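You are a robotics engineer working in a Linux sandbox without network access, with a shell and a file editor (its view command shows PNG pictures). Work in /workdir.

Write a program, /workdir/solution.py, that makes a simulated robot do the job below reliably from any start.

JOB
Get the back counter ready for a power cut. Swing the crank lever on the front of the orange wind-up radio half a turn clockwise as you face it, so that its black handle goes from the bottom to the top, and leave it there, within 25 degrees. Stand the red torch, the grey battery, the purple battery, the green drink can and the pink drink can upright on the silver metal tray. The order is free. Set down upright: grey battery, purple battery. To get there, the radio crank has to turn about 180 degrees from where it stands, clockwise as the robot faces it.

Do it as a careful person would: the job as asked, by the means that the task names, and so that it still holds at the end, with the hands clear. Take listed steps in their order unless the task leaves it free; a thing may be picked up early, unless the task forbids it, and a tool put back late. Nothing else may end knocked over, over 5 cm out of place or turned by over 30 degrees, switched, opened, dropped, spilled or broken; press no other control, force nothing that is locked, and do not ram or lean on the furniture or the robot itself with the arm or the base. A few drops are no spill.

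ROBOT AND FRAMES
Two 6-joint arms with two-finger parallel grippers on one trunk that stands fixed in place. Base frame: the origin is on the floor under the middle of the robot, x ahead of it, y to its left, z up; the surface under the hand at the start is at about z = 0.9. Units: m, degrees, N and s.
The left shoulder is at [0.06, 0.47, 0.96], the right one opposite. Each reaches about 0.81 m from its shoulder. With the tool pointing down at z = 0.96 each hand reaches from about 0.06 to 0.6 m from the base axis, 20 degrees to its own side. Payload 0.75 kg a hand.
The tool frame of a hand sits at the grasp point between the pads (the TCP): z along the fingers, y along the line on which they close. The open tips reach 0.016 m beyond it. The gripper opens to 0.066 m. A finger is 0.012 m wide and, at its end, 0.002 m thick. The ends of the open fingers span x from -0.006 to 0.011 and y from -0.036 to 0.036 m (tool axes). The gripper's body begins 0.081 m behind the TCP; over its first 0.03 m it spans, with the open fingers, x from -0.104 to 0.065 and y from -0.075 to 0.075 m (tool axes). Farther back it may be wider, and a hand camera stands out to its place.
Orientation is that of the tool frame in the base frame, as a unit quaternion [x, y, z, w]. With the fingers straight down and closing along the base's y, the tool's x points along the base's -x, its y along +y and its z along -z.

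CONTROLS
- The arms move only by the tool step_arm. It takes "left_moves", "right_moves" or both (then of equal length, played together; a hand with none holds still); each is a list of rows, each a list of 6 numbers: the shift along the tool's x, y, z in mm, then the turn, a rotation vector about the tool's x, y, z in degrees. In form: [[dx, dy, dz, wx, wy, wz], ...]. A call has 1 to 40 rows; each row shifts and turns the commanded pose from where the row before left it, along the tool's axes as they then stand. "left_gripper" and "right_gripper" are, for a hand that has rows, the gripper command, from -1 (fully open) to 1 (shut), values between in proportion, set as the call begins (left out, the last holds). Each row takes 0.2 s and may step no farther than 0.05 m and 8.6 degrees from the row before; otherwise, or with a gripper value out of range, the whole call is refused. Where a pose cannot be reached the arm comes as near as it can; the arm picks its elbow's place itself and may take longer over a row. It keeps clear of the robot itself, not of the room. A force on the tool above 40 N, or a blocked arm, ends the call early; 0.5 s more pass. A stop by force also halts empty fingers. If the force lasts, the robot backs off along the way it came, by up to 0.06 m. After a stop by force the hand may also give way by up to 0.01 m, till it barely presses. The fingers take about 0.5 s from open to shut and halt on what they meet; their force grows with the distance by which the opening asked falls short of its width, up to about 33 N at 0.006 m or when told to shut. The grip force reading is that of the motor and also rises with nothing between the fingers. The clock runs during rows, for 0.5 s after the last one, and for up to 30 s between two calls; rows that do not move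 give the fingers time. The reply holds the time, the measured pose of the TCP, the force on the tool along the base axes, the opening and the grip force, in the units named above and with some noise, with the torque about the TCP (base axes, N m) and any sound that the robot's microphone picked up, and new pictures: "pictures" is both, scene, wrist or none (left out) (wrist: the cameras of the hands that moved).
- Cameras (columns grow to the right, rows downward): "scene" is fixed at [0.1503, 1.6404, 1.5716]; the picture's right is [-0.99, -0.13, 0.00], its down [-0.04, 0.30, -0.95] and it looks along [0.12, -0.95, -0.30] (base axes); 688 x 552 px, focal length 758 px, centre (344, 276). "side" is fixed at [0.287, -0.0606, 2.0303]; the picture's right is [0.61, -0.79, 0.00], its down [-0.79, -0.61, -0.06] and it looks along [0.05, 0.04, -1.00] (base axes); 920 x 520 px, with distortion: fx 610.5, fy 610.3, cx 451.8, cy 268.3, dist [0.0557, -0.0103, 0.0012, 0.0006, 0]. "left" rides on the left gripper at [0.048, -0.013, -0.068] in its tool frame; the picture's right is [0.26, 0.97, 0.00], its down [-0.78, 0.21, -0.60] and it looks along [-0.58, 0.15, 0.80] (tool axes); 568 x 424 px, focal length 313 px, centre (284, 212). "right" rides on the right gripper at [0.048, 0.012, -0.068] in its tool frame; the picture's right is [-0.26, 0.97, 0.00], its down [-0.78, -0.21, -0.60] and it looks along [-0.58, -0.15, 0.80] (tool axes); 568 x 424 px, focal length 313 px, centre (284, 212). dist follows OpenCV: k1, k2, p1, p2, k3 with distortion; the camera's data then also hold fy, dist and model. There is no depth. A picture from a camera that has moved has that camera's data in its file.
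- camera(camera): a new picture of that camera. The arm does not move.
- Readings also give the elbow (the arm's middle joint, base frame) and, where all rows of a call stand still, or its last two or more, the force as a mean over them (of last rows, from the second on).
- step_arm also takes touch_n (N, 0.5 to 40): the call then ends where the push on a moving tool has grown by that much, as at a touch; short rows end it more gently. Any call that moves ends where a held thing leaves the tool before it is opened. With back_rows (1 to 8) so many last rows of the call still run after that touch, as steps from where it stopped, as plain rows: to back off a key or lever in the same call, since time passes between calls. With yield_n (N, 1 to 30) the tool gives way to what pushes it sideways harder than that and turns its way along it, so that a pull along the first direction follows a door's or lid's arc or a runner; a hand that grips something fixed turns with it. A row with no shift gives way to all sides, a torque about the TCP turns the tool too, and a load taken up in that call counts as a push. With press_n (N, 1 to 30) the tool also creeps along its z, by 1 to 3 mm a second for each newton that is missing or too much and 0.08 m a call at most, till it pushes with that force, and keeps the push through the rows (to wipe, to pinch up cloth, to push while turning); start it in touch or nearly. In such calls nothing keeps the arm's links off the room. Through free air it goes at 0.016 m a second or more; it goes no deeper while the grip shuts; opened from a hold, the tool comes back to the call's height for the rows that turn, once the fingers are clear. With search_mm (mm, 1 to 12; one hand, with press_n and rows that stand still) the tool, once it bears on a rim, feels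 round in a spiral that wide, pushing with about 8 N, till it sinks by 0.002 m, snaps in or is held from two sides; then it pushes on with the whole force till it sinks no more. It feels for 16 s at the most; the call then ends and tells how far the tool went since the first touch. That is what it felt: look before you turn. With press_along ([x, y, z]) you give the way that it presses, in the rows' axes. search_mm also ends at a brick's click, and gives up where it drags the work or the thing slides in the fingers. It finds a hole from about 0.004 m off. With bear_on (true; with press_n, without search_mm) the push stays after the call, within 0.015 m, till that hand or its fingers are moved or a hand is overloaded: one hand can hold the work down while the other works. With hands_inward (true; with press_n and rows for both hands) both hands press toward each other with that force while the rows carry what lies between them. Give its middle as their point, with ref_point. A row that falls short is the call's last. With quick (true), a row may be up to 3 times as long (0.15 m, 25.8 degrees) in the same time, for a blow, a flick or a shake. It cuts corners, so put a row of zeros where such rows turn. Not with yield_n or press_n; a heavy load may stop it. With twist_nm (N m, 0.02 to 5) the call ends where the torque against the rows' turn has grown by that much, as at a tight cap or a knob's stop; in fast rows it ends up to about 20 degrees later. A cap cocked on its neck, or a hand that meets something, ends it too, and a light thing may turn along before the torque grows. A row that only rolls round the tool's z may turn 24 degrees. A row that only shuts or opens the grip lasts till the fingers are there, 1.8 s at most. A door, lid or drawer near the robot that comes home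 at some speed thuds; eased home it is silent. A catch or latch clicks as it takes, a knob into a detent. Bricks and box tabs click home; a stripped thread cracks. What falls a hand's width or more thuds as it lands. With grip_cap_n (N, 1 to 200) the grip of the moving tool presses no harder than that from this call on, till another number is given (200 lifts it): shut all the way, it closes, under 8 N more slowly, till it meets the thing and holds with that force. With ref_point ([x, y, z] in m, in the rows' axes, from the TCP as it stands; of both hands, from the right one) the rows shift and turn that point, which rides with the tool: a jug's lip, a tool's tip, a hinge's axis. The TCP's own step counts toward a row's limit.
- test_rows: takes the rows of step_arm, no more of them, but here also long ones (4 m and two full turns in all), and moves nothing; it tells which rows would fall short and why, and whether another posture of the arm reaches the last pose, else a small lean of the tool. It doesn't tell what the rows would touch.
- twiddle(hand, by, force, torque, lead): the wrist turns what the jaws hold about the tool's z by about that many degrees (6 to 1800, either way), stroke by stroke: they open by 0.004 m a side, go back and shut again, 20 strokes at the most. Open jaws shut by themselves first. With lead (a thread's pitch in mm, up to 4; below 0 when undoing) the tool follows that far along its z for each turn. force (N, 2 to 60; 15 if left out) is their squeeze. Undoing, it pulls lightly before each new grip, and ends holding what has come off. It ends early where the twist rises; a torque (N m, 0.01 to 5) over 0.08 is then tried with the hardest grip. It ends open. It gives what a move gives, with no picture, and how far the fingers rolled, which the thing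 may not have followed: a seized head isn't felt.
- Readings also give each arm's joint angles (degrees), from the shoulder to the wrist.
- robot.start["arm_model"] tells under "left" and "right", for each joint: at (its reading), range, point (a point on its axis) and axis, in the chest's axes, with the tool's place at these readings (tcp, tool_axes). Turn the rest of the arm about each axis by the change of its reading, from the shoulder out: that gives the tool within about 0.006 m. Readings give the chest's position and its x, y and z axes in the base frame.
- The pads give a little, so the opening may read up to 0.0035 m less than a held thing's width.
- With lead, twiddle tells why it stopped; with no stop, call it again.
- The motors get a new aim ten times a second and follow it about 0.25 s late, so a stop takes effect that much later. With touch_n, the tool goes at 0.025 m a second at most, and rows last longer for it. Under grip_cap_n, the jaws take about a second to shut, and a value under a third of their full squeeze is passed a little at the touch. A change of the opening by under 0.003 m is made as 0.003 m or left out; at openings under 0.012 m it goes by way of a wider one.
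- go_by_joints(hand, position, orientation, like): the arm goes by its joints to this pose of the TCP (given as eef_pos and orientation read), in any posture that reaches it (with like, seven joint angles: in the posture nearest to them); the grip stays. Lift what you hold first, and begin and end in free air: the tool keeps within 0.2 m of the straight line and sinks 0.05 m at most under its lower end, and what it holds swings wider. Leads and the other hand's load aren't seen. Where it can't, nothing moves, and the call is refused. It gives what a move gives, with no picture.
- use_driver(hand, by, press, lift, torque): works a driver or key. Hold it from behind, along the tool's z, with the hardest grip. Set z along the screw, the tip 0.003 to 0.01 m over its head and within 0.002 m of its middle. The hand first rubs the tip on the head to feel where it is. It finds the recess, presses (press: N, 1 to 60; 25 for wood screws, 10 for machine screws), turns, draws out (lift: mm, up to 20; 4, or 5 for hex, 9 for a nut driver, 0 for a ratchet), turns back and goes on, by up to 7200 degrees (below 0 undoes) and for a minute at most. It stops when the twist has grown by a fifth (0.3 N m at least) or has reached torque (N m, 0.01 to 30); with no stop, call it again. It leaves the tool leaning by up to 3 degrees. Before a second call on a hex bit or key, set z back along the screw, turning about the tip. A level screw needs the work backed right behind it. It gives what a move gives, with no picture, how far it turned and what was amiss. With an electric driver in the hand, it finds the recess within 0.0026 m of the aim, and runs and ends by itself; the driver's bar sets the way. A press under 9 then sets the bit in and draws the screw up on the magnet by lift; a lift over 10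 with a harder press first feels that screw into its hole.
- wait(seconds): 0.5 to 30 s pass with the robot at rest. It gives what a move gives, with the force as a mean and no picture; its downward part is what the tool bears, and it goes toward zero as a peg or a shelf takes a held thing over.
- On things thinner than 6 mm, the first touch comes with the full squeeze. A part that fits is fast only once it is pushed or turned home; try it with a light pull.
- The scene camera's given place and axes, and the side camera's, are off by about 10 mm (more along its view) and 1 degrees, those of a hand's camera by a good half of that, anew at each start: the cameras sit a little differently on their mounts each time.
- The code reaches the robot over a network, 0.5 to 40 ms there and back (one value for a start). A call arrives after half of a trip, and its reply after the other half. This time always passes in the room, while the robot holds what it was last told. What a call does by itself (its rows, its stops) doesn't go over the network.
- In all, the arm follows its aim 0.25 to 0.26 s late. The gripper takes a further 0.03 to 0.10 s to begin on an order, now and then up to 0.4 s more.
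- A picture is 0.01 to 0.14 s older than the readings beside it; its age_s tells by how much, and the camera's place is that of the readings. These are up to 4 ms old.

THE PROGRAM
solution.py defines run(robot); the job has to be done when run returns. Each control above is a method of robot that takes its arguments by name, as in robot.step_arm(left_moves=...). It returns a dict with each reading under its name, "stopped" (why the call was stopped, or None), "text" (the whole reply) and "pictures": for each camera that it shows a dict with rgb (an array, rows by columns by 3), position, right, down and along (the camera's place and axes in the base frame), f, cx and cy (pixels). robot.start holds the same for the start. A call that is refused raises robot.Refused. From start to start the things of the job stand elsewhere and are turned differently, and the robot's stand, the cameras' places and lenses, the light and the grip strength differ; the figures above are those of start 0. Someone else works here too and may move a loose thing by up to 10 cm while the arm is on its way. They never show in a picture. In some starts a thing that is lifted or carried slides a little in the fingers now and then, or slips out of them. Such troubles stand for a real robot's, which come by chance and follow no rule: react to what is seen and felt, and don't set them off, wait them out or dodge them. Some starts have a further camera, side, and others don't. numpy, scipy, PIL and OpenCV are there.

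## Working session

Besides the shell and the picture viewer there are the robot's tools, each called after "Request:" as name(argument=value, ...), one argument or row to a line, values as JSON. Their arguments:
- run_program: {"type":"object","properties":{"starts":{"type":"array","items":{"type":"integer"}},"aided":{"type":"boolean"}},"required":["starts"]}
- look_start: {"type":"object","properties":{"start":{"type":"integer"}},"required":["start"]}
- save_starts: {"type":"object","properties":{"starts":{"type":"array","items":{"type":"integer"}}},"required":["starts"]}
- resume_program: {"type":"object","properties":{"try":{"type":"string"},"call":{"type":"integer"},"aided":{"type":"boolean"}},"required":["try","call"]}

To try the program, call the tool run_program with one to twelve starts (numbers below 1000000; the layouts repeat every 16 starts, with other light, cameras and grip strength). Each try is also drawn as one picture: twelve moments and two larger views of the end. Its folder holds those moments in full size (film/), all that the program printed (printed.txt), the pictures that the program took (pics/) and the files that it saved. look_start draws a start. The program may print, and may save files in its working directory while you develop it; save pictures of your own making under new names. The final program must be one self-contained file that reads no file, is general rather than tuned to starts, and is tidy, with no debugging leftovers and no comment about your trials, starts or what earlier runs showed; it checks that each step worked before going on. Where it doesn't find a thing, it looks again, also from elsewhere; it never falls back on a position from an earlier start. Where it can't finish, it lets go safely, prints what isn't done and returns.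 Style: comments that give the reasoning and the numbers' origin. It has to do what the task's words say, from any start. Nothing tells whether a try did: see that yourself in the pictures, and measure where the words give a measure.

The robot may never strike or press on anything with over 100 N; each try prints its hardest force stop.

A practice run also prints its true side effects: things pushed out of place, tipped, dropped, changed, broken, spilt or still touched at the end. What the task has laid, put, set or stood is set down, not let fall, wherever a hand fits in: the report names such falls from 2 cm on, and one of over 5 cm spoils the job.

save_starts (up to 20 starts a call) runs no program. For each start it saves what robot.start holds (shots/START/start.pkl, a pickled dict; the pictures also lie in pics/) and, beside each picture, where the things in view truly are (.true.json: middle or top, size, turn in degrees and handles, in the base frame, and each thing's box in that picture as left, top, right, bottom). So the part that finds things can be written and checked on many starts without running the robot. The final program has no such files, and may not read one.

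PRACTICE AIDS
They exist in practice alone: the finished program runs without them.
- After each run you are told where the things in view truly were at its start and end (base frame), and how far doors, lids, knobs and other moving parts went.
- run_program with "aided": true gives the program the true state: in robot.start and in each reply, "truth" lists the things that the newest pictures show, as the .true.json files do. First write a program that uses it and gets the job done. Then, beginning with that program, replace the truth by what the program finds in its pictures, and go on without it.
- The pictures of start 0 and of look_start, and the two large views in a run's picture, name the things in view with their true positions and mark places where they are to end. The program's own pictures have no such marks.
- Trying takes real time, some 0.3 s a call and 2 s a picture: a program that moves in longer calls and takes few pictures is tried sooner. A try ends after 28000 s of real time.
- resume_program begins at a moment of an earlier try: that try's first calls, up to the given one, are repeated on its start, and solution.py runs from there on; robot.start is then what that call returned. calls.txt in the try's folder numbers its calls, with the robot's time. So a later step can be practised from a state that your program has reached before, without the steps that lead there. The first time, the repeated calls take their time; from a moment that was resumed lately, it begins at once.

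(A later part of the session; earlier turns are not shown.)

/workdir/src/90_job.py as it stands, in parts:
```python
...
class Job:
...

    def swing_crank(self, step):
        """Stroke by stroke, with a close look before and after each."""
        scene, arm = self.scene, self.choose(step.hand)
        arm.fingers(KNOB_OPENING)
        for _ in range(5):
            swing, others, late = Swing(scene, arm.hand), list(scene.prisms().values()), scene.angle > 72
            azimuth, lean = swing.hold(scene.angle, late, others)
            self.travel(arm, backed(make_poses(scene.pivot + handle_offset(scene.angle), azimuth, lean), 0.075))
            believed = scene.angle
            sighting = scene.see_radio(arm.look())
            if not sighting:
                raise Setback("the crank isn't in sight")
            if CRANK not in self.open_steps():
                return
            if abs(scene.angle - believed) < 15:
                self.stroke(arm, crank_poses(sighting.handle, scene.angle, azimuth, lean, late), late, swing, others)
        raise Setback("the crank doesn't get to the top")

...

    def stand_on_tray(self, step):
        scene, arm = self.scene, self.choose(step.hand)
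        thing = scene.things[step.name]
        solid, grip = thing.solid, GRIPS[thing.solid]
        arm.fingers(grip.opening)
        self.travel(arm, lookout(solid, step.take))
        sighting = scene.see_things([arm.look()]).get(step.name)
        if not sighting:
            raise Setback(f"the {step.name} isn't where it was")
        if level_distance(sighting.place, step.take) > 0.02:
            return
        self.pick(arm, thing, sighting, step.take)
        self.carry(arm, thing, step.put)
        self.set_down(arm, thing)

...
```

```bash
cd /workdir; t(){ awk -v a=$2 -v b=$3 -F'[][]' '$2>=a&&$2<=b' runs/$1/trace.txt | grep -v "/look t" | sed 's/swing_crank/sw/; s/stand_on_tray/st/; s/stroke\/wind/w/' | cut -c1-150; }; t 011_start2 19 47; echo; t 011_start11 20 41; echo; t 011_start13 22 58; ls runs/011_start2/film
```

```text
[19]    r sw/travel t80 (617 -177 965.9) lag (0.6 -1.7 -12.2) r0.4 F -14,-11,1 w46.1 g0
[20] radio ('0.57 -1', '(740.6 -154.9 985.0)') 0.0 (3.2 4.0 4.3)
[21]    r sw/stroke t83 (635 -163 956.3) lag (-0.6 -0.2 -11.7) r0.3 F -16,-12,0 w46.1 g0
[22]    r sw/stroke t85 (650 -159 945.6) lag (-0.3 1.2 -12.1) r0.3 F -18,-11,1 w46.1 g0
[23]    r settle/shift t86 (649 -160 945.7) lag (-1.3 0.5 -21.7) r1.0 F -11,-8,-2 w46.1 g0
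[24]    r settle/shift t87 (649 -160 948.1) lag (-1.1 0.6 -28.8) r1.6 F -7,-5,-5 w46.1 g0
[25]    r settle/shift t88 (650 -160 952.2) lag (-0.3 0.9 -32.4) r1.9 F -5,-4,-6 w46.1 g0
[26]    r settle/shift t89 (650 -160 952.1) lag (-0.8 0.7 -36.9) r2.2 F -4,-3,-7 w46.1 g0
[27]    r settle/shift t90 (650 -159 954.6) lag (-0.2 1.3 -38.9) r2.3 F 1,1,-8 w46.1 g0
[28]    r settle/shift t91 (650 -159 956.2) lag (-0.1 1.4 -39.8) r2.5 F -2,-2,-8 w46.1 g0
[29]    r sw/stroke t92 (676 -156 964.8) lag (-0.3 0.5 -12.8) r0.3 F -20,-13,-1 w46.1 g0
[30]    r settle/shift t94 (678 -155 960.4) lag (1.3 0.6 -7.2) r0.3 F 4,3,5 w46.1 g0
[31]    r settle/shift t95 (679 -155 950.8) lag (2.4 1.2 -6.8) r0.4 F 4,3,6 w46.1 g0
[32]    r settle/shift t96 (677 -156 940.4) lag (2.9 0.2 -8.0) r0.3 F 4,2,6 w46.1 g0
[33]    r stroke/fingers t99 (676 -156 937.5) lag (2.0 0.4 -10.9) r0.4 F -13,-11,1 w19.7 g19
[34]    r stroke/fingers t100 (677 -156 937.9) lag (2.4 -0.0 -10.5) r0.4 F -5,-4,3 w26.9 g0
[35]    r w t101 (682 -150 934.4) lag (7.4 -7.9 -6.2) r0.8 F 0,-3,5 w27.4 g1 ang -1 push [-13.  -2.   3.] [10. 58. 13.]
[36]    r w t102 (683 -149 933.7) lag (6.8 -7.1 -6.0) r1.2 F 3,-2,5 w27.1 g1 ang 5 push [-12.  -2.   3.] [10. 60. 18.]
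[37]    r w t103 (683 -148 931.2) lag (6.3 -7.6 -8.8) r0.8 F -6,-7,4 w27.1 g1 ang 7 push [-11.  -2.   4.] [10. 60. 19.]
[38]    r w t104 (683 -148 931.0) lag (6.2 -7.6 -9.0) r0.8 F -7,-7,4 w27.1 g2 ang 7 push [-11.  -1.   4.] [10. 60. 19.]
[39]    r w t105 (683 -148 931.0) lag (6.2 -7.6 -9.0) r0.8 F -6,-8,3 w27.1 g1 ang 7 push [-11.  -2.   4.] [10. 60. 19.]
[40]    r w t106 (683 -148 931.0) lag (6.2 -7.7 -9.0) r0.7 F -5,-9,4 w27.1 g1 ang 7 push [-11.  -1.   4.] [10. 60. 20.]
[41]    r w t107 (683 -148 931.0) lag (6.2 -7.7 -9.0) r0.7 F -5,-8,4 w27.1 g1 ang 7 push [-11.  -1.   4.] [10. 60. 20.]
[42]    r w t108 (683 -148 930.9) lag (6.2 -7.7 -9.1) r0.7 F -6,-8,3 w27.1 g1 ang 7 push [-11.  -1.   4.] [10. 60. 20.]
[43]    r w t109 (683 -148 930.9) lag (6.1 -7.6 -9.1) r0.7 F -6,-8,4 w27.1 g0 ang 7 push [-11.  -1.   4.] [10. 60. 19.]
[44]    r w t110 (683 -148 930.9) lag (6.1 -7.6 -9.1) r0.7 F -6,-9,4 w27.1 g1 ang 7 push [-11.  -1.   4.] [10. 60. 20.]
[45]    r sw/stroke t111 (684 -147 921.3) lag (1.1 1.4 -9.6) r0.1 F -7,-4,5 w26.9 g0
[46]    r stroke/fingers t112 (684 -143 923.4) lag (0.8 4.9 -7.5) r0.6 F -3,-1,4 w45.8 g0
[47]    r sw/stroke t114 (635 -156 926.3) lag (3.2 1.6 -34.6) r1.6 F 18,11,-6 w45.8 g0

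[20] radio ('0.57 -1', '(745.4 -66.3 985.0)') 0.0 (8.1 -7.5 -0.9)
[21]    r sw/stroke t85 (639 -79 961.5) lag (-1.1 3.4 2.4) r0.7 F -16,-14,0 w46.0 g0
[22]    r sw/stroke t86 (653 -74 953.0) lag (-1.9 2.6 2.9) r0.7 F -18,-15,2 w46.0 g0
[23]    r sw/stroke t88 (680 -64 935.7) lag (-1.5 3.4 1.6) r0.6 F -22,-17,2 w46.0 g0
[24]    r settle/shift t89 (682 -67 936.1) lag (-0.3 3.7 3.3) r0.6 F 4,6,4 w46.0 g0
[25]    r settle/shift t90 (682 -67 936.1) lag (-0.3 3.7 5.0) r0.6 F -2,-1,5 w46.0 g0
[26]    r settle/shift t91 (682 -67 935.1) lag (0.4 3.2 5.6) r0.7 F 0,1,5 w46.0 g0
[27]    r stroke/fingers t94 (683 -67 934.9) lag (1.0 3.6 5.4) r1.2 F 1,1,4 w21.1 g18
[28]    r stroke/fingers t95 (682 -66 934.2) lag (0.3 4.5 4.7) r1.1 F -4,-3,0 w27.0 g0
[29]    r w t96 (686 -63 935.4) lag (7.3 -11.8 -1.7) r1.5 F -17,-20,5 w27.6 g2 ang -1 push [-2.  4.  0.] [20. 63. 17.]
[30]    r w t97 (689 -63 937.0) lag (12.0 -16.3 -2.5) r2.0 F 5,-3,2 w28.2 g4 ang 2 push [-9.  3.  1.] [20. 65. 19.]
[31]    r w t98 (690 -63 937.1) lag (10.7 -14.1 -1.1) r1.7 F 0,-6,4 w27.9 g3 ang 2 push [-8.  2.  1.] [20. 65. 20.]
[32]    r w t99 (690 -63 937.0) lag (10.0 -12.9 -0.5) r1.6 F -6,-9,4 w27.8 g3 ang 2 push [-8.  2.  1.] [20. 65. 20.]
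[33]    r w t100 (690 -63 937.0) lag (9.3 -11.5 0.1) r1.4 F 1,-3,4 w28.1 g3 ang 2 push [-8.  1.  0.] [20. 65. 20.]
[34]    r w t101 (690 -63 936.9) lag (8.7 -10.4 0.7) r1.2 F 5,1,3 w27.8 g3 ang 2 push [-8.  1.  0.] [20. 65. 20.]
[35]    r w t102 (690 -63 936.8) lag (8.3 -9.7 0.9) r1.0 F 2,-2,4 w27.7 g2 ang 2 push [-8.  0.  0.] [20. 65. 20.]
[36]    r w t103 (690 -63 936.8) lag (8.0 -9.3 1.2) r1.1 F -7,-12,3 w27.7 g2 ang 2 push [-8.  0.  0.] [20. 65. 20.]
[37]    r w t104 (690 -63 936.2) lag (7.4 -9.2 0.8) r1.3 F 7,3,1 w27.4 g2 ang 2 push [-6.  1.  0.] [20. 65. 20.]
[38]    r sw/stroke t105 (690 -62 934.8) lag (0.1 0.7 -1.4) r0.6 F -17,-16,4 w27.0 g0
[39]    r stroke/fingers t107 (690 -62 935.7) lag (0.2 0.6 -0.5) r0.6 F 9,10,1 w46.0 g0
[40]    r sw/stroke t109 (642 -82 938.9) lag (3.5 -0.8 -22.7) r1.4 F 17,15,-6 w46.0 g0
[41]    r sw/travel t113 (620 -90 966.8) lag (-0.2 2.5 -5.7) r0.7 F 8,9,1 w46.0 g0

[22]    l sw/stroke t88 (638 111 952.5) lag (-2.2 -0.9 -8.1) r0.4 F -15,11,4 w46.0 g0
[23]    l sw/stroke t89 (652 105 944.4) lag (-2.0 -2.1 -7.2) r0.6 F -16,14,3 w46.0 g0
[24]    l settle/shift t90 (653 107 942.3) lag (-2.2 -1.5 -15.1) r0.8 F -14,11,-1 w46.0 g0
[25]    l settle/shift t91 (654 107 947.4) lag (-1.9 -1.8 -17.5) r0.7 F -13,10,-2 w46.0 g0
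[26]    l settle/shift t92 (654 107 947.5) lag (-2.0 -1.5 -20.8) r1.0 F -11,9,-2 w46.0 g0
[27]    l settle/shift t93 (654 107 947.4) lag (-2.2 -1.4 -24.2) r1.2 F -9,8,-3 w46.0 g0
[28]    l settle/shift t94 (654 107 947.7) lag (-2.4 -1.4 -27.3) r1.6 F -8,6,-6 w46.0 g0
[29]    l settle/shift t95 (654 107 949.1) lag (-1.9 -1.3 -29.1) r1.7 F -8,7,-6 w46.0 g0
[30]    l sw/stroke t97 (680 97 954.1) lag (-2.7 -2.0 -8.1) r0.5 F -22,17,0 w46.0 g0
[31]    l settle/shift t98 (681 97 949.4) lag (-1.5 -2.2 -2.8) r0.5 F -3,2,5 w46.0 g0
[32]    l settle/shift t99 (682 96 938.4) lag (-0.2 -2.9 -3.8) r0.4 F -7,6,3 w46.0 g0
[33]    l settle/shift t100 (682 97 936.7) lag (1.2 -2.8 -3.3) r0.4 F 7,-6,5 w46.0 g0
[34]    l stroke/fingers t103 (682 97 935.7) lag (1.2 -2.6 -4.3) r0.5 F -4,2,3 w21.4 g17
[35]    l stroke/fingers t104 (682 96 935.4) lag (0.8 -3.1 -4.6) r0.8 F -2,1,1 w27.2 g0
[36]    l w t106 (682 99 935.9) lag (-2.6 -11.2 -1.0) r1.8 F 6,-8,4 w27.8 g2 ang -1 push [-9. 10.  2.] [-17.  60.  -1.]
[37]    l w t107 (682 104 933.9) lag (-10.3 -22.7 -7.9) r2.4 F -0,-7,0 w28.4 g3 ang 2 push [-6. 14.  4.] [-15.  60.   4.]
[38]    l w t108 (682 106 931.7) lag (-14.0 -31.4 -17.2) r2.9 F 16,-24,-1 w28.8 g4 ang 7 push [-10.  21.   7.] [-15.  60.   8.]
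[39]    l w t108 (684 110 933.1) lag (-18.8 -41.9 -25.2) r4.0 F 13,-27,-4 w29.2 g6 ang 9 push [-14.  28.  10.] [-15.  60.  10.]
[40]    l w t109 (694 131 936.1) lag (-15.4 -35.1 -37.5) r3.8 F 18,-27,-9 w29.0 g5 ang 13 push [-14.  24.  13.] [-15.  60.  14.]
[41] STOPPED  (left hand): the force on the tool passed its limit at 40 N (the readings are from after the 
[41]    l w t111 (693 142 955.9) lag (0.0 0.0 0.0) r0.0 F -15,11,1 w27.4 g1 ang 35 push [ 0. -0.  0.] [-15.  63.  38.]
[42] STOPPED  (left hand): the force on the tool passed its limit at 40 N (the readings are from after the 
[42]    l w t112 (691 147 955.1) lag (0.0 0.0 0.0) r0.0 F -4,3,1 w27.5 g1 ang 57 push [ 0. -0.  0.] [-12.  66.  64.]
[43] STOPPED  (left hand): the force on the tool passed its limit at 40 N (the readings are from after the 
[43]    l w t114 (688 147 957.3) lag (0.0 0.0 0.0) r0.0 F -10,6,1 w27.6 g1 ang 59 push [ 0. -0.  0.] [-10.  69.  67.]
[44]    l w t115 (688 147 960.3) lag (2.0 -2.5 -37.8) r2.4 F 26,-16,-16 w27.8 g2 ang 61 push [-18.  10.  12.] [-10.  70.  69.]
[45] STOPPED  (left hand): the force on the tool passed its limit at 40 N (the readings are from after the 
[45]    l w t116 (688 147 960.3) lag (0.0 0.0 0.0) r0.0 F -4,2,1 w27.4 g0 ang 63 push [ 0. -0.  0.] [-10.  70.  72.]
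[46]    l w t117 (687 147 960.5) lag (0.9 -3.0 -44.8) r3.4 F 24,-18,-17 w27.8 g2 ang 63 push [-18.  10.  14.] [-10.  70.  72.]
[47]    l w t118 (687 148 960.3) lag (-0.7 -5.6 -66.2) r5.5 F 20,-17,-21 w28.1 g3 ang 63 push [-22.  14.  21.] [-10.  70.  72.]
[48] STOPPED  (left hand): the force on the tool passed its limit at 40 N (the readings are from after the 
[48]    l w t119 (687 148 959.6) lag (0.0 0.0 0.0) r0.0 F -7,5,-0 w27.2 g0 ang 64 push [ 0. -0.  0.] [-10.  70.  72.]
[49] STOPPED  (left hand): the force on the tool passed its limit at 40 N (the readings are from after the 
[49]    l w t120 (687 148 959.4) lag (0.0 0.0 0.0) r0.0 F -8,5,-1 w27.2 g0 ang 63 push [ 0. -0.  0.] [-10.  70.  72.]
[50]    l w t121 (686 148 960.5) lag (-0.3 -2.2 -48.6) r3.7 F 27,-16,-20 w27.6 g1 ang 63 push [-14.   8.  15.] [-10.  70.  72.]
[51] STOPPED  (left hand): the force on the tool passed its limit at 40 N (the readings are from after the 
[51]    l w t122 (686 149 959.6) lag (0.0 0.0 0.0) r0.0 F -9,6,-0 w27.2 g0 ang 64 push [ 0. -0.  0.] [-10.  70.  73.]
[52]    l w t123 (686 149 960.6) lag (-0.4 -1.9 -48.8) r3.9 F 20,-14,-19 w27.7 g1 ang 63 push [-14.   8.  15.] [-10.  70.  72.]
[53]    l w t124 (686 149 960.9) lag (-1.5 -4.4 -65.5) r5.1 F 15,-12,-22 w27.8 g2 ang 64 push [-18.  11.  20.] [-10.  70.  73.]
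[54] STOPPED  (left hand): the arm was blocked (hand on something outside); the commanded pose is now the m
[54]    l w t126 (686 148 960.5) lag (0.0 0.0 0.0) r0.0 F -9,6,1 w27.2 g0 ang 64 push [ 0. -0.  0.] [-10.  70.  73.]
[55]    l w t127 (686 149 961.0) lag (-1.3 -4.0 -62.6) r5.1 F 11,-9,-22 w28.3 g3 ang 64 push [-17.  11.  19.] [-10.  70.  73.]
[56]    l w t128 (686 149 961.3) lag (-2.2 -6.8 -81.7) r6.9 F 17,-14,-26 w28.9 g5 ang 65 push [-23.  15.  25.] [-10.  70.  74.]
[57] STOPPED  (left hand): the arm was blocked (hand on something outside); the commanded pose is now the m
[57]    l w t129 (686 149 961.7) lag (0.0 0.0 0.0) r0.0 F -8,6,0 w27.2 g0 ang 65 push [ 0. -0.  0.] [-10.  70.  74.]
[58]    l w t130 (687 149 962.6) lag (-1.1 -5.7 -76.2) r6.1 F 14,-12,-26 w28.2 g3 ang 65 push [-22.  14.  23.] [-10.  70.  74.]
00_0s.png
01_17s.png
02_55s.png
03_77s.png
04_95s.png
05_112s.png
06_132s.png
07_155s.png
08_183s.png
09_215s.png
10_255s.png
11_296s.png
```

View /workdir/runs/011_start2/film.png

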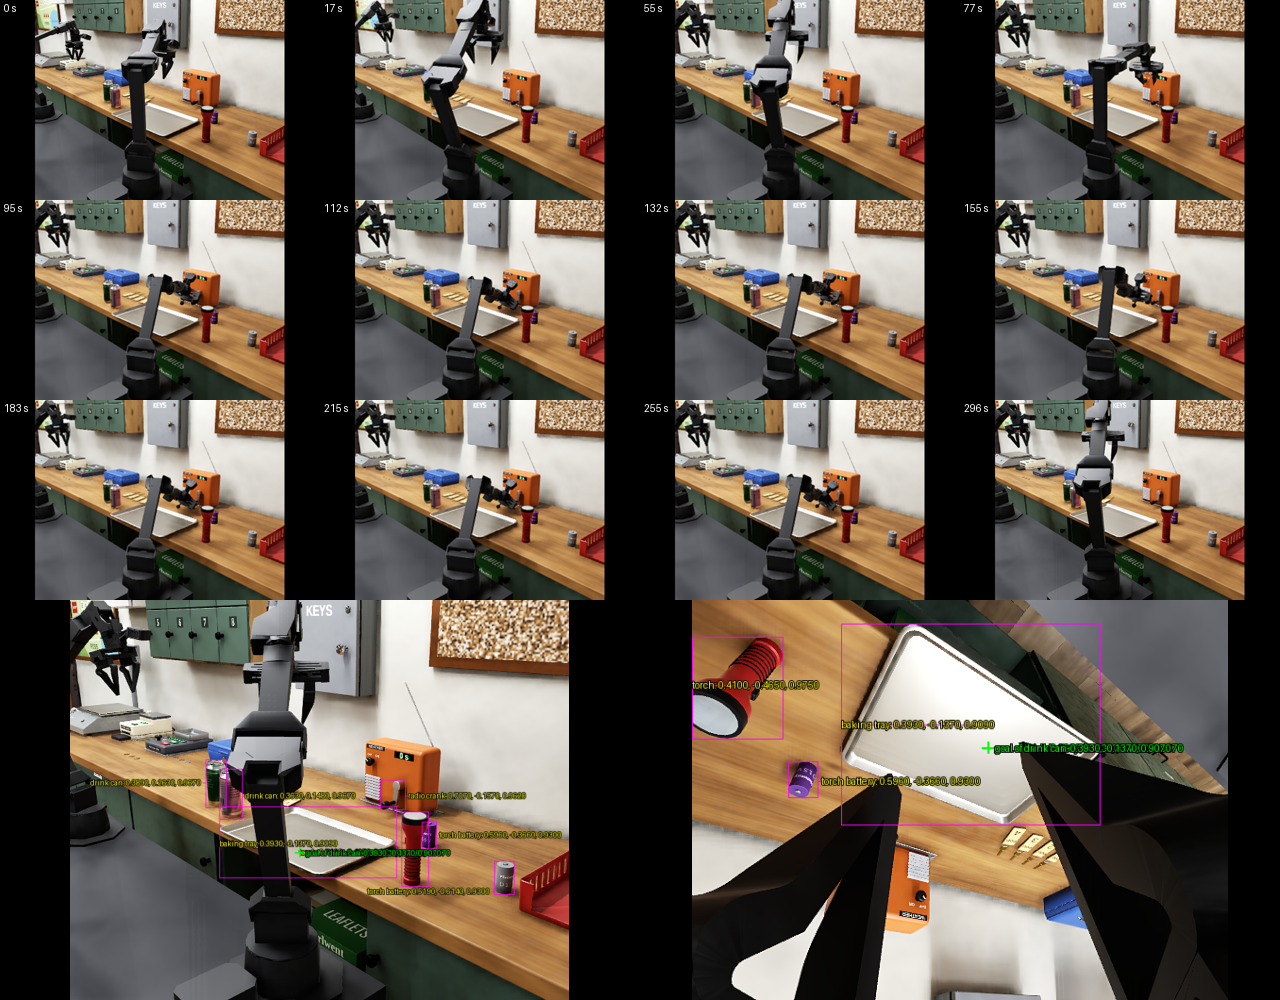

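```bash
cd /workdir && ls && wc -l src/*.py dev/*.py && cat src/0*.py src/10_geom.py src/20_view.py 2>/dev/null
```

```text
__pycache__
dev
pics
runs
shots
solution.py
src
start0
tools
view
    82 src/10_geom.py
   142 src/20_view.py
   204 src/30_solids.py
   150 src/40_fixtures.py
   118 src/50_reach.py
   118 src/60_scene.py
   145 src/70_plan.py
   103 src/80_arm.py
   232 src/90_job.py
   123 dev/base.py
     6 dev/data.py
    24 dev/e1.py
    22 dev/e2.py
    46 dev/e3.py
    11 dev/e4.py
    30 dev/f1.py
    58 dev/f2.py
    63 dev/hook.py
    17 dev/k1.py
    25 dev/k2.py
    22 dev/k3.py
    14 dev/lib.py
    19 dev/p0.py
    25 dev/p1.py
    10 dev/t1.py
    38 dev/t10.py
    20 dev/t11.py
    22 dev/t2.py
    16 dev/t3.py
    35 dev/t4.py
    45 dev/t5.py
    20 dev/t6.py
    34 dev/t7.py
    13 dev/t8.py
    14 dev/t9.py
    15 dev/t_ik.py
    12 dev/v1.py
    15 dev/v10.py
    15 dev/v2.py
    21 dev/v3.py
    17 dev/v4.py
    20 dev/v5.py
    10 dev/v6.py
    12 dev/v7.py
    10 dev/v8.py
    20 dev/v9.py
   125 dev/vis0.py
    28 dev/viz.py
  2386 total
from collections import namedtuple

import cv2
import numpy as np
from scipy.spatial.transform import Rotation

TOP = 0.9                       # height of the counter
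UP = np.array([0.0, 0.0, 1.0])
HANDS = ("left", "right")
SHOULDER = {"left": np.array([0.06, 0.47, 0.96]), "right": np.array([0.06, -0.47, 0.96])}
INWARD = {"left": -1, "right": 1}   # sign of the azimuths that point toward the other arm
OPEN = 0.066                    # widest opening of a gripper
RNG = np.random.default_rng(0)


# ---------------------------------------------------------------- geometry

def unit(v):
    return v / (np.linalg.norm(v, axis=-1, keepdims=True) + 1e-12)


def turn(vector):
    """Rotation matrix of a rotation vector in radians."""
    return cv2.Rodrigues(np.asarray(vector, float).reshape(3))[0]


def turn_vector(matrix):
    return Rotation.from_matrix(matrix).as_rotvec()


def tool_axes(poses):
    """Axes of poses given as (x, y, z, azimuth, lean, roll): the fingers lean from straight down
    toward the azimuth, and with no roll they close along a level line."""
    azimuth, lean, roll = (np.radians(poses[..., k:k + 1]) for k in (3, 4, 5))
    ahead = np.cos(azimuth) * [1, 0, 0] + np.sin(azimuth) * [0, 1, 0]
    left, z = np.cross(UP, ahead), np.sin(lean) * ahead - np.cos(lean) * UP
    x = np.cross(left, z)
    return np.stack([np.cos(roll) * x + np.sin(roll) * left, np.cos(roll) * left - np.sin(roll) * x, z], -1)


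def make_poses(points, azimuth, lean, roll=0.0):
    return np.stack(np.broadcast_arrays(*np.moveaxis(points, -1, 0), azimuth, lean, roll), -1).astype(float)


def shifted(poses, shift):
    return poses + np.concatenate([shift, 0 * shift], -1)


def backed(poses, distance):
    return shifted(poses, -distance * tool_axes(poses)[..., 2])


def heading(vector):
    return np.degrees(np.arctan2(vector[..., 1], vector[..., 0]))


def at_height(points, z):
    level = np.asarray(points, float)[..., :2]
    return np.concatenate([level, np.full_like(level[..., :1], z)], -1)


def level_distance(a, b):
    return float(np.hypot(a[0] - b[0], a[1] - b[1]))


def ramp(x, zero, one):
    return np.clip((x - zero) / (one - zero), 0, 1)


def maximise(score, start, spread, rounds, samples=192):
    """Cross-entropy search: (best value, best row) of a function that scores many rows at once."""
    mean, root = np.array(start, float), np.diag(spread)
    best = mean
    for _ in range(rounds):
        rows = mean + RNG.normal(size=(samples, len(mean))) @ root.T
        rows[0] = best
        values = score(rows)
        elite = rows[np.argsort(-values)[:samples // 8]]
        best, steps, mean = elite[0], elite - mean, elite.mean(0)
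        root = np.linalg.cholesky(0.5 * steps.T @ steps / len(steps) + 0.25 * root @ root.T)
    return float(values.max()), best


# ---------------------------------------------------------------- pictures

DIRECTIONS = 12     # edge directions that are told apart


def log_colours(rgb, blur):
    """Log brightness, log red/green and log green/blue. The ratios hardly change with the light;
    the 14 keeps the grain of dark pixels out of them."""
    x = np.log(cv2.GaussianBlur(rgb.astype(np.float32), (0, 0), blur) + 14)
    return x.mean(2), x[..., 0] - x[..., 1], x[..., 1] - x[..., 2]


def colour_maps(rgb):
    """How much each pixel is of each colour, 0 to 1. The limits lie between the ratios that the
    paints show: wood (0.3, 0.45), radio (0.63, 0.8), torch (1.25, 0.1), pink can (0.65, 0.15),
    purple cell (0.55, -0.7), bare metal and grey (0.05, 0.05)."""
    light, rg, gb = log_colours(rgb, 1.2)
    lit = ramp(light, 3.6, 4.0)
    grey = ramp(np.hypot(rg - 0.04, 1.3 * (gb - 0.04)), 0.3, 0.17) * lit
    return {
        "grey": grey,
        "dark grey": grey * ramp(light - np.percentile(light, 80), -0.15, -0.35),
        "red": ramp(rg, 0.7, 0.9) * ramp(gb, 0.65, 0.45),
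        "pink": ramp(rg, 0.38, 0.5) * ramp(rg, 1.0, 0.85) * ramp(rg - gb, 0.03, 0.2) * ramp(gb, -0.3, -0.15),
        "green": ramp(0.35 * gb - rg, 0.0, 0.15) * ramp(gb, 0.1, 0.25),
        "purple": ramp(gb, -0.05, -0.3) * ramp(rg, 0.0, 0.15),
        "orange": ramp(rg, 0.42, 0.52) * ramp(gb, 0.52, 0.66),
        "blue": ramp(rg, -0.1, -0.25) * ramp(gb, -0.15, -0.3),
        "black": ramp(light, 4.4, 4.0) * ramp(np.hypot(rg, gb), 0.55, 0.35),
    }


def edge_maps(rgb):
    """One map for each direction, near 1 on the ridge of an edge that runs that way."""
    x = cv2.GaussianBlur(rgb.astype(np.float32), (0, 0), 0.9)
    light = x.mean(2)
    layers = np.dstack([light, 1.5 * cv2.GaussianBlur(np.diff(x, axis=2), (0, 0), 0.9)])
    ambient = 8 * (cv2.GaussianBlur(light, (0, 0), 4)[..., None] + 14)     # 8 is Sobel's gain
    gx = cv2.Sobel(layers, cv2.CV_32F, 1, 0) / ambient
    gy = cv2.Sobel(layers, cv2.CV_32F, 0, 1) / ambient
    xx, yy, xy = (gx * gx).sum(2), (gy * gy).sum(2), (gx * gy).sum(2)
    energy = xx + yy + 1e-9
    # A slope of 3 % a pixel counts half: more than the wood's grain, less than any outline.
    ridge = (energy / cv2.dilate(energy, np.ones((3, 3), np.uint8))) ** 2 * energy / (energy + 0.03 ** 2)
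    angles = np.arange(DIRECTIONS, dtype=np.float32) * np.float32(2 * np.pi / DIRECTIONS)
    return [ridge * np.clip(((xx - yy) * np.cos(a) + 2 * xy * np.sin(a)) / energy, 0, 1) ** 4 for a in angles]


def finger_outlines(width):
    """Corners of each finger as its hand's camera sees it (tool frame): the outer edge, the tip
    and the inner edge. Triangulated from pictures at several openings."""
    corners = np.array([[0.0147, 0.0206, -0.0285], [0.0055, 0.0015, 0.016],
                        [-0.0043, 0.0, 0.016], [-0.0195, 0.004, -0.0285]]) + [0, width / 2, 0]
    return corners, corners * [1, -1, 1]


class View:
    """A picture of a hand's camera, made ready for matching models against it."""

    def __init__(self, picture, pose, width, mount):
        self.rgb, self.focal = picture["rgb"], picture["f"]
        self.centre = np.array([picture["cx"], picture["cy"]])
        self.axes = np.array([picture["right"], picture["down"], picture["along"]]).T
        self.tcp, self.tool = pose
        self.eye = np.array(picture["position"]) + self.tool @ mount
        self.colours = colour_maps(self.rgb)
        self.edges = {}
        free = np.zeros(self.rgb.shape[:2], np.uint8)
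        free[1:-1, 1:-1] = 1
        for corners in finger_outlines(width):
            a, b, c, d = self.project(self.tcp + corners @ self.tool.T)
            cv2.fillPoly(free, [np.int32([b + 6 * (a - b), b, c, c + 6 * (d - c)])], 0)
        self.free = cv2.erode(free, np.ones((7, 7), np.uint8))

    def project(self, points):
        local = (points - self.eye) @ self.axes
        return local[..., :2] / np.maximum(local[..., 2:], 0.002) * self.focal + self.centre

    def index(self, pixels):
        rows, columns = self.free.shape
        return (np.clip(pixels[..., 1], 0, rows - 1).astype(int),
                np.clip(pixels[..., 0], 0, columns - 1).astype(int))

    def shows(self, point):
        return (abs(self.project(point) - self.centre) < self.centre).all()

    def edges_at(self, shrink, wide):
        """Edge maps of the picture made 2**shrink times smaller, with narrow or wide ridges."""
        if (shrink, wide) not in self.edges:
            maps = edge_maps(cv2.resize(self.rgb, None, fx=0.5 ** shrink, fy=0.5 ** shrink,
                                        interpolation=cv2.INTER_AREA))
            disc = cv2.getStructuringElement(cv2.MORPH_ELLIPSE, (5, 5))
            self.edges[shrink, False] = np.array([1.4 * cv2.GaussianBlur(m, (0, 0), 0.7) for m in maps])
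            # Lettering is edge all over once widened, so half of the neighbourhood's mean is taken off.
            self.edges[shrink, True] = np.array([1.3 * cv2.GaussianBlur(m, (0, 0), 1.5) - 0.65 * cv2.blur(m, (19, 19))
                                                 for m in (cv2.dilate(m, disc) for m in maps)])
        return self.edges[shrink, wide]

    def edge_match(self, points, tangents, weights, shrink, wide):
        """(share of an outline that lies on edges, share of it that is in sight)."""
        pixels = self.project(points)
        along = self.project(points + 0.01 * tangents) - pixels
        weights = weights * np.sqrt(np.hypot(along[..., 0], along[..., 1]))
        direction = np.round(np.arctan2(along[..., 0], -along[..., 1]) * DIRECTIONS / np.pi).astype(int)
        i, j = self.index(pixels)
        seen = weights * self.free[i, j] / (weights.sum(-1, keepdims=True) + 1e-9)
        found = self.edges_at(shrink, wide)[direction % DIRECTIONS, i >> shrink, j >> shrink]
        return (seen * found).sum(-1), seen.sum(-1)

    def colour_match(self, colour, points, weights=1.0):
        """(share of the points that show a colour, share of them that is in sight)."""
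        i, j = self.index(self.project(points))
        weights = np.broadcast_to(weights, i.shape)
        seen = weights * self.free[i, j] / (weights.sum(-1, keepdims=True) + 1e-9)
        return (seen * self.colours[colour][i, j]).sum(-1), seen.sum(-1)


def fit_mount(pictures, pose):
    """How far the camera sits from its given place (tool frame), told by where the black fingers
    show. Several pictures are merged, so that the ground behind the fingers is bright all round."""
    merged = dict(pictures[-1], rgb=np.percentile([p["rgb"] for p in pictures], 75, axis=0))
    view = View(merged, pose, OPEN, np.zeros(3))
    dark = (1 / (1 + (merged["rgb"].max(2) / 100) ** 6)).astype(np.float32)
    points, normals = [], []
    for side, (a, b, c, d) in zip((-1, 1), finger_outlines(OPEN)):
        for start, end, count in ((b + 0.6 * (a - b), b, 20), (b, c, 10), (c, c + 0.8 * (d - c), 20)):
            line = view.tcp + np.linspace(start, end, count) @ view.tool.T
            du, dv = unit(view.project(line[-1]) - view.project(line[0]))
            points += list(line)
            normals += [[side * dv, -side * du]] * count
    points, normals, mount = np.array(points), np.array(normals), np.zeros(3)
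    for blur, spread in ((12, 0.006), (4, 0.002), (1.5, 0.0006)):
        soft = cv2.GaussianBlur(dark, (0, 0), blur)

        def contrast(mounts):
            pixels = view.project(points - (mounts @ view.tool.T)[:, None])
            return (soft[view.index(pixels - blur * normals)] - soft[view.index(pixels + blur * normals)]).mean(1)

        quality, mount = maximise(contrast, mount, [spread] * 3, 8)
    return quality, mount
```

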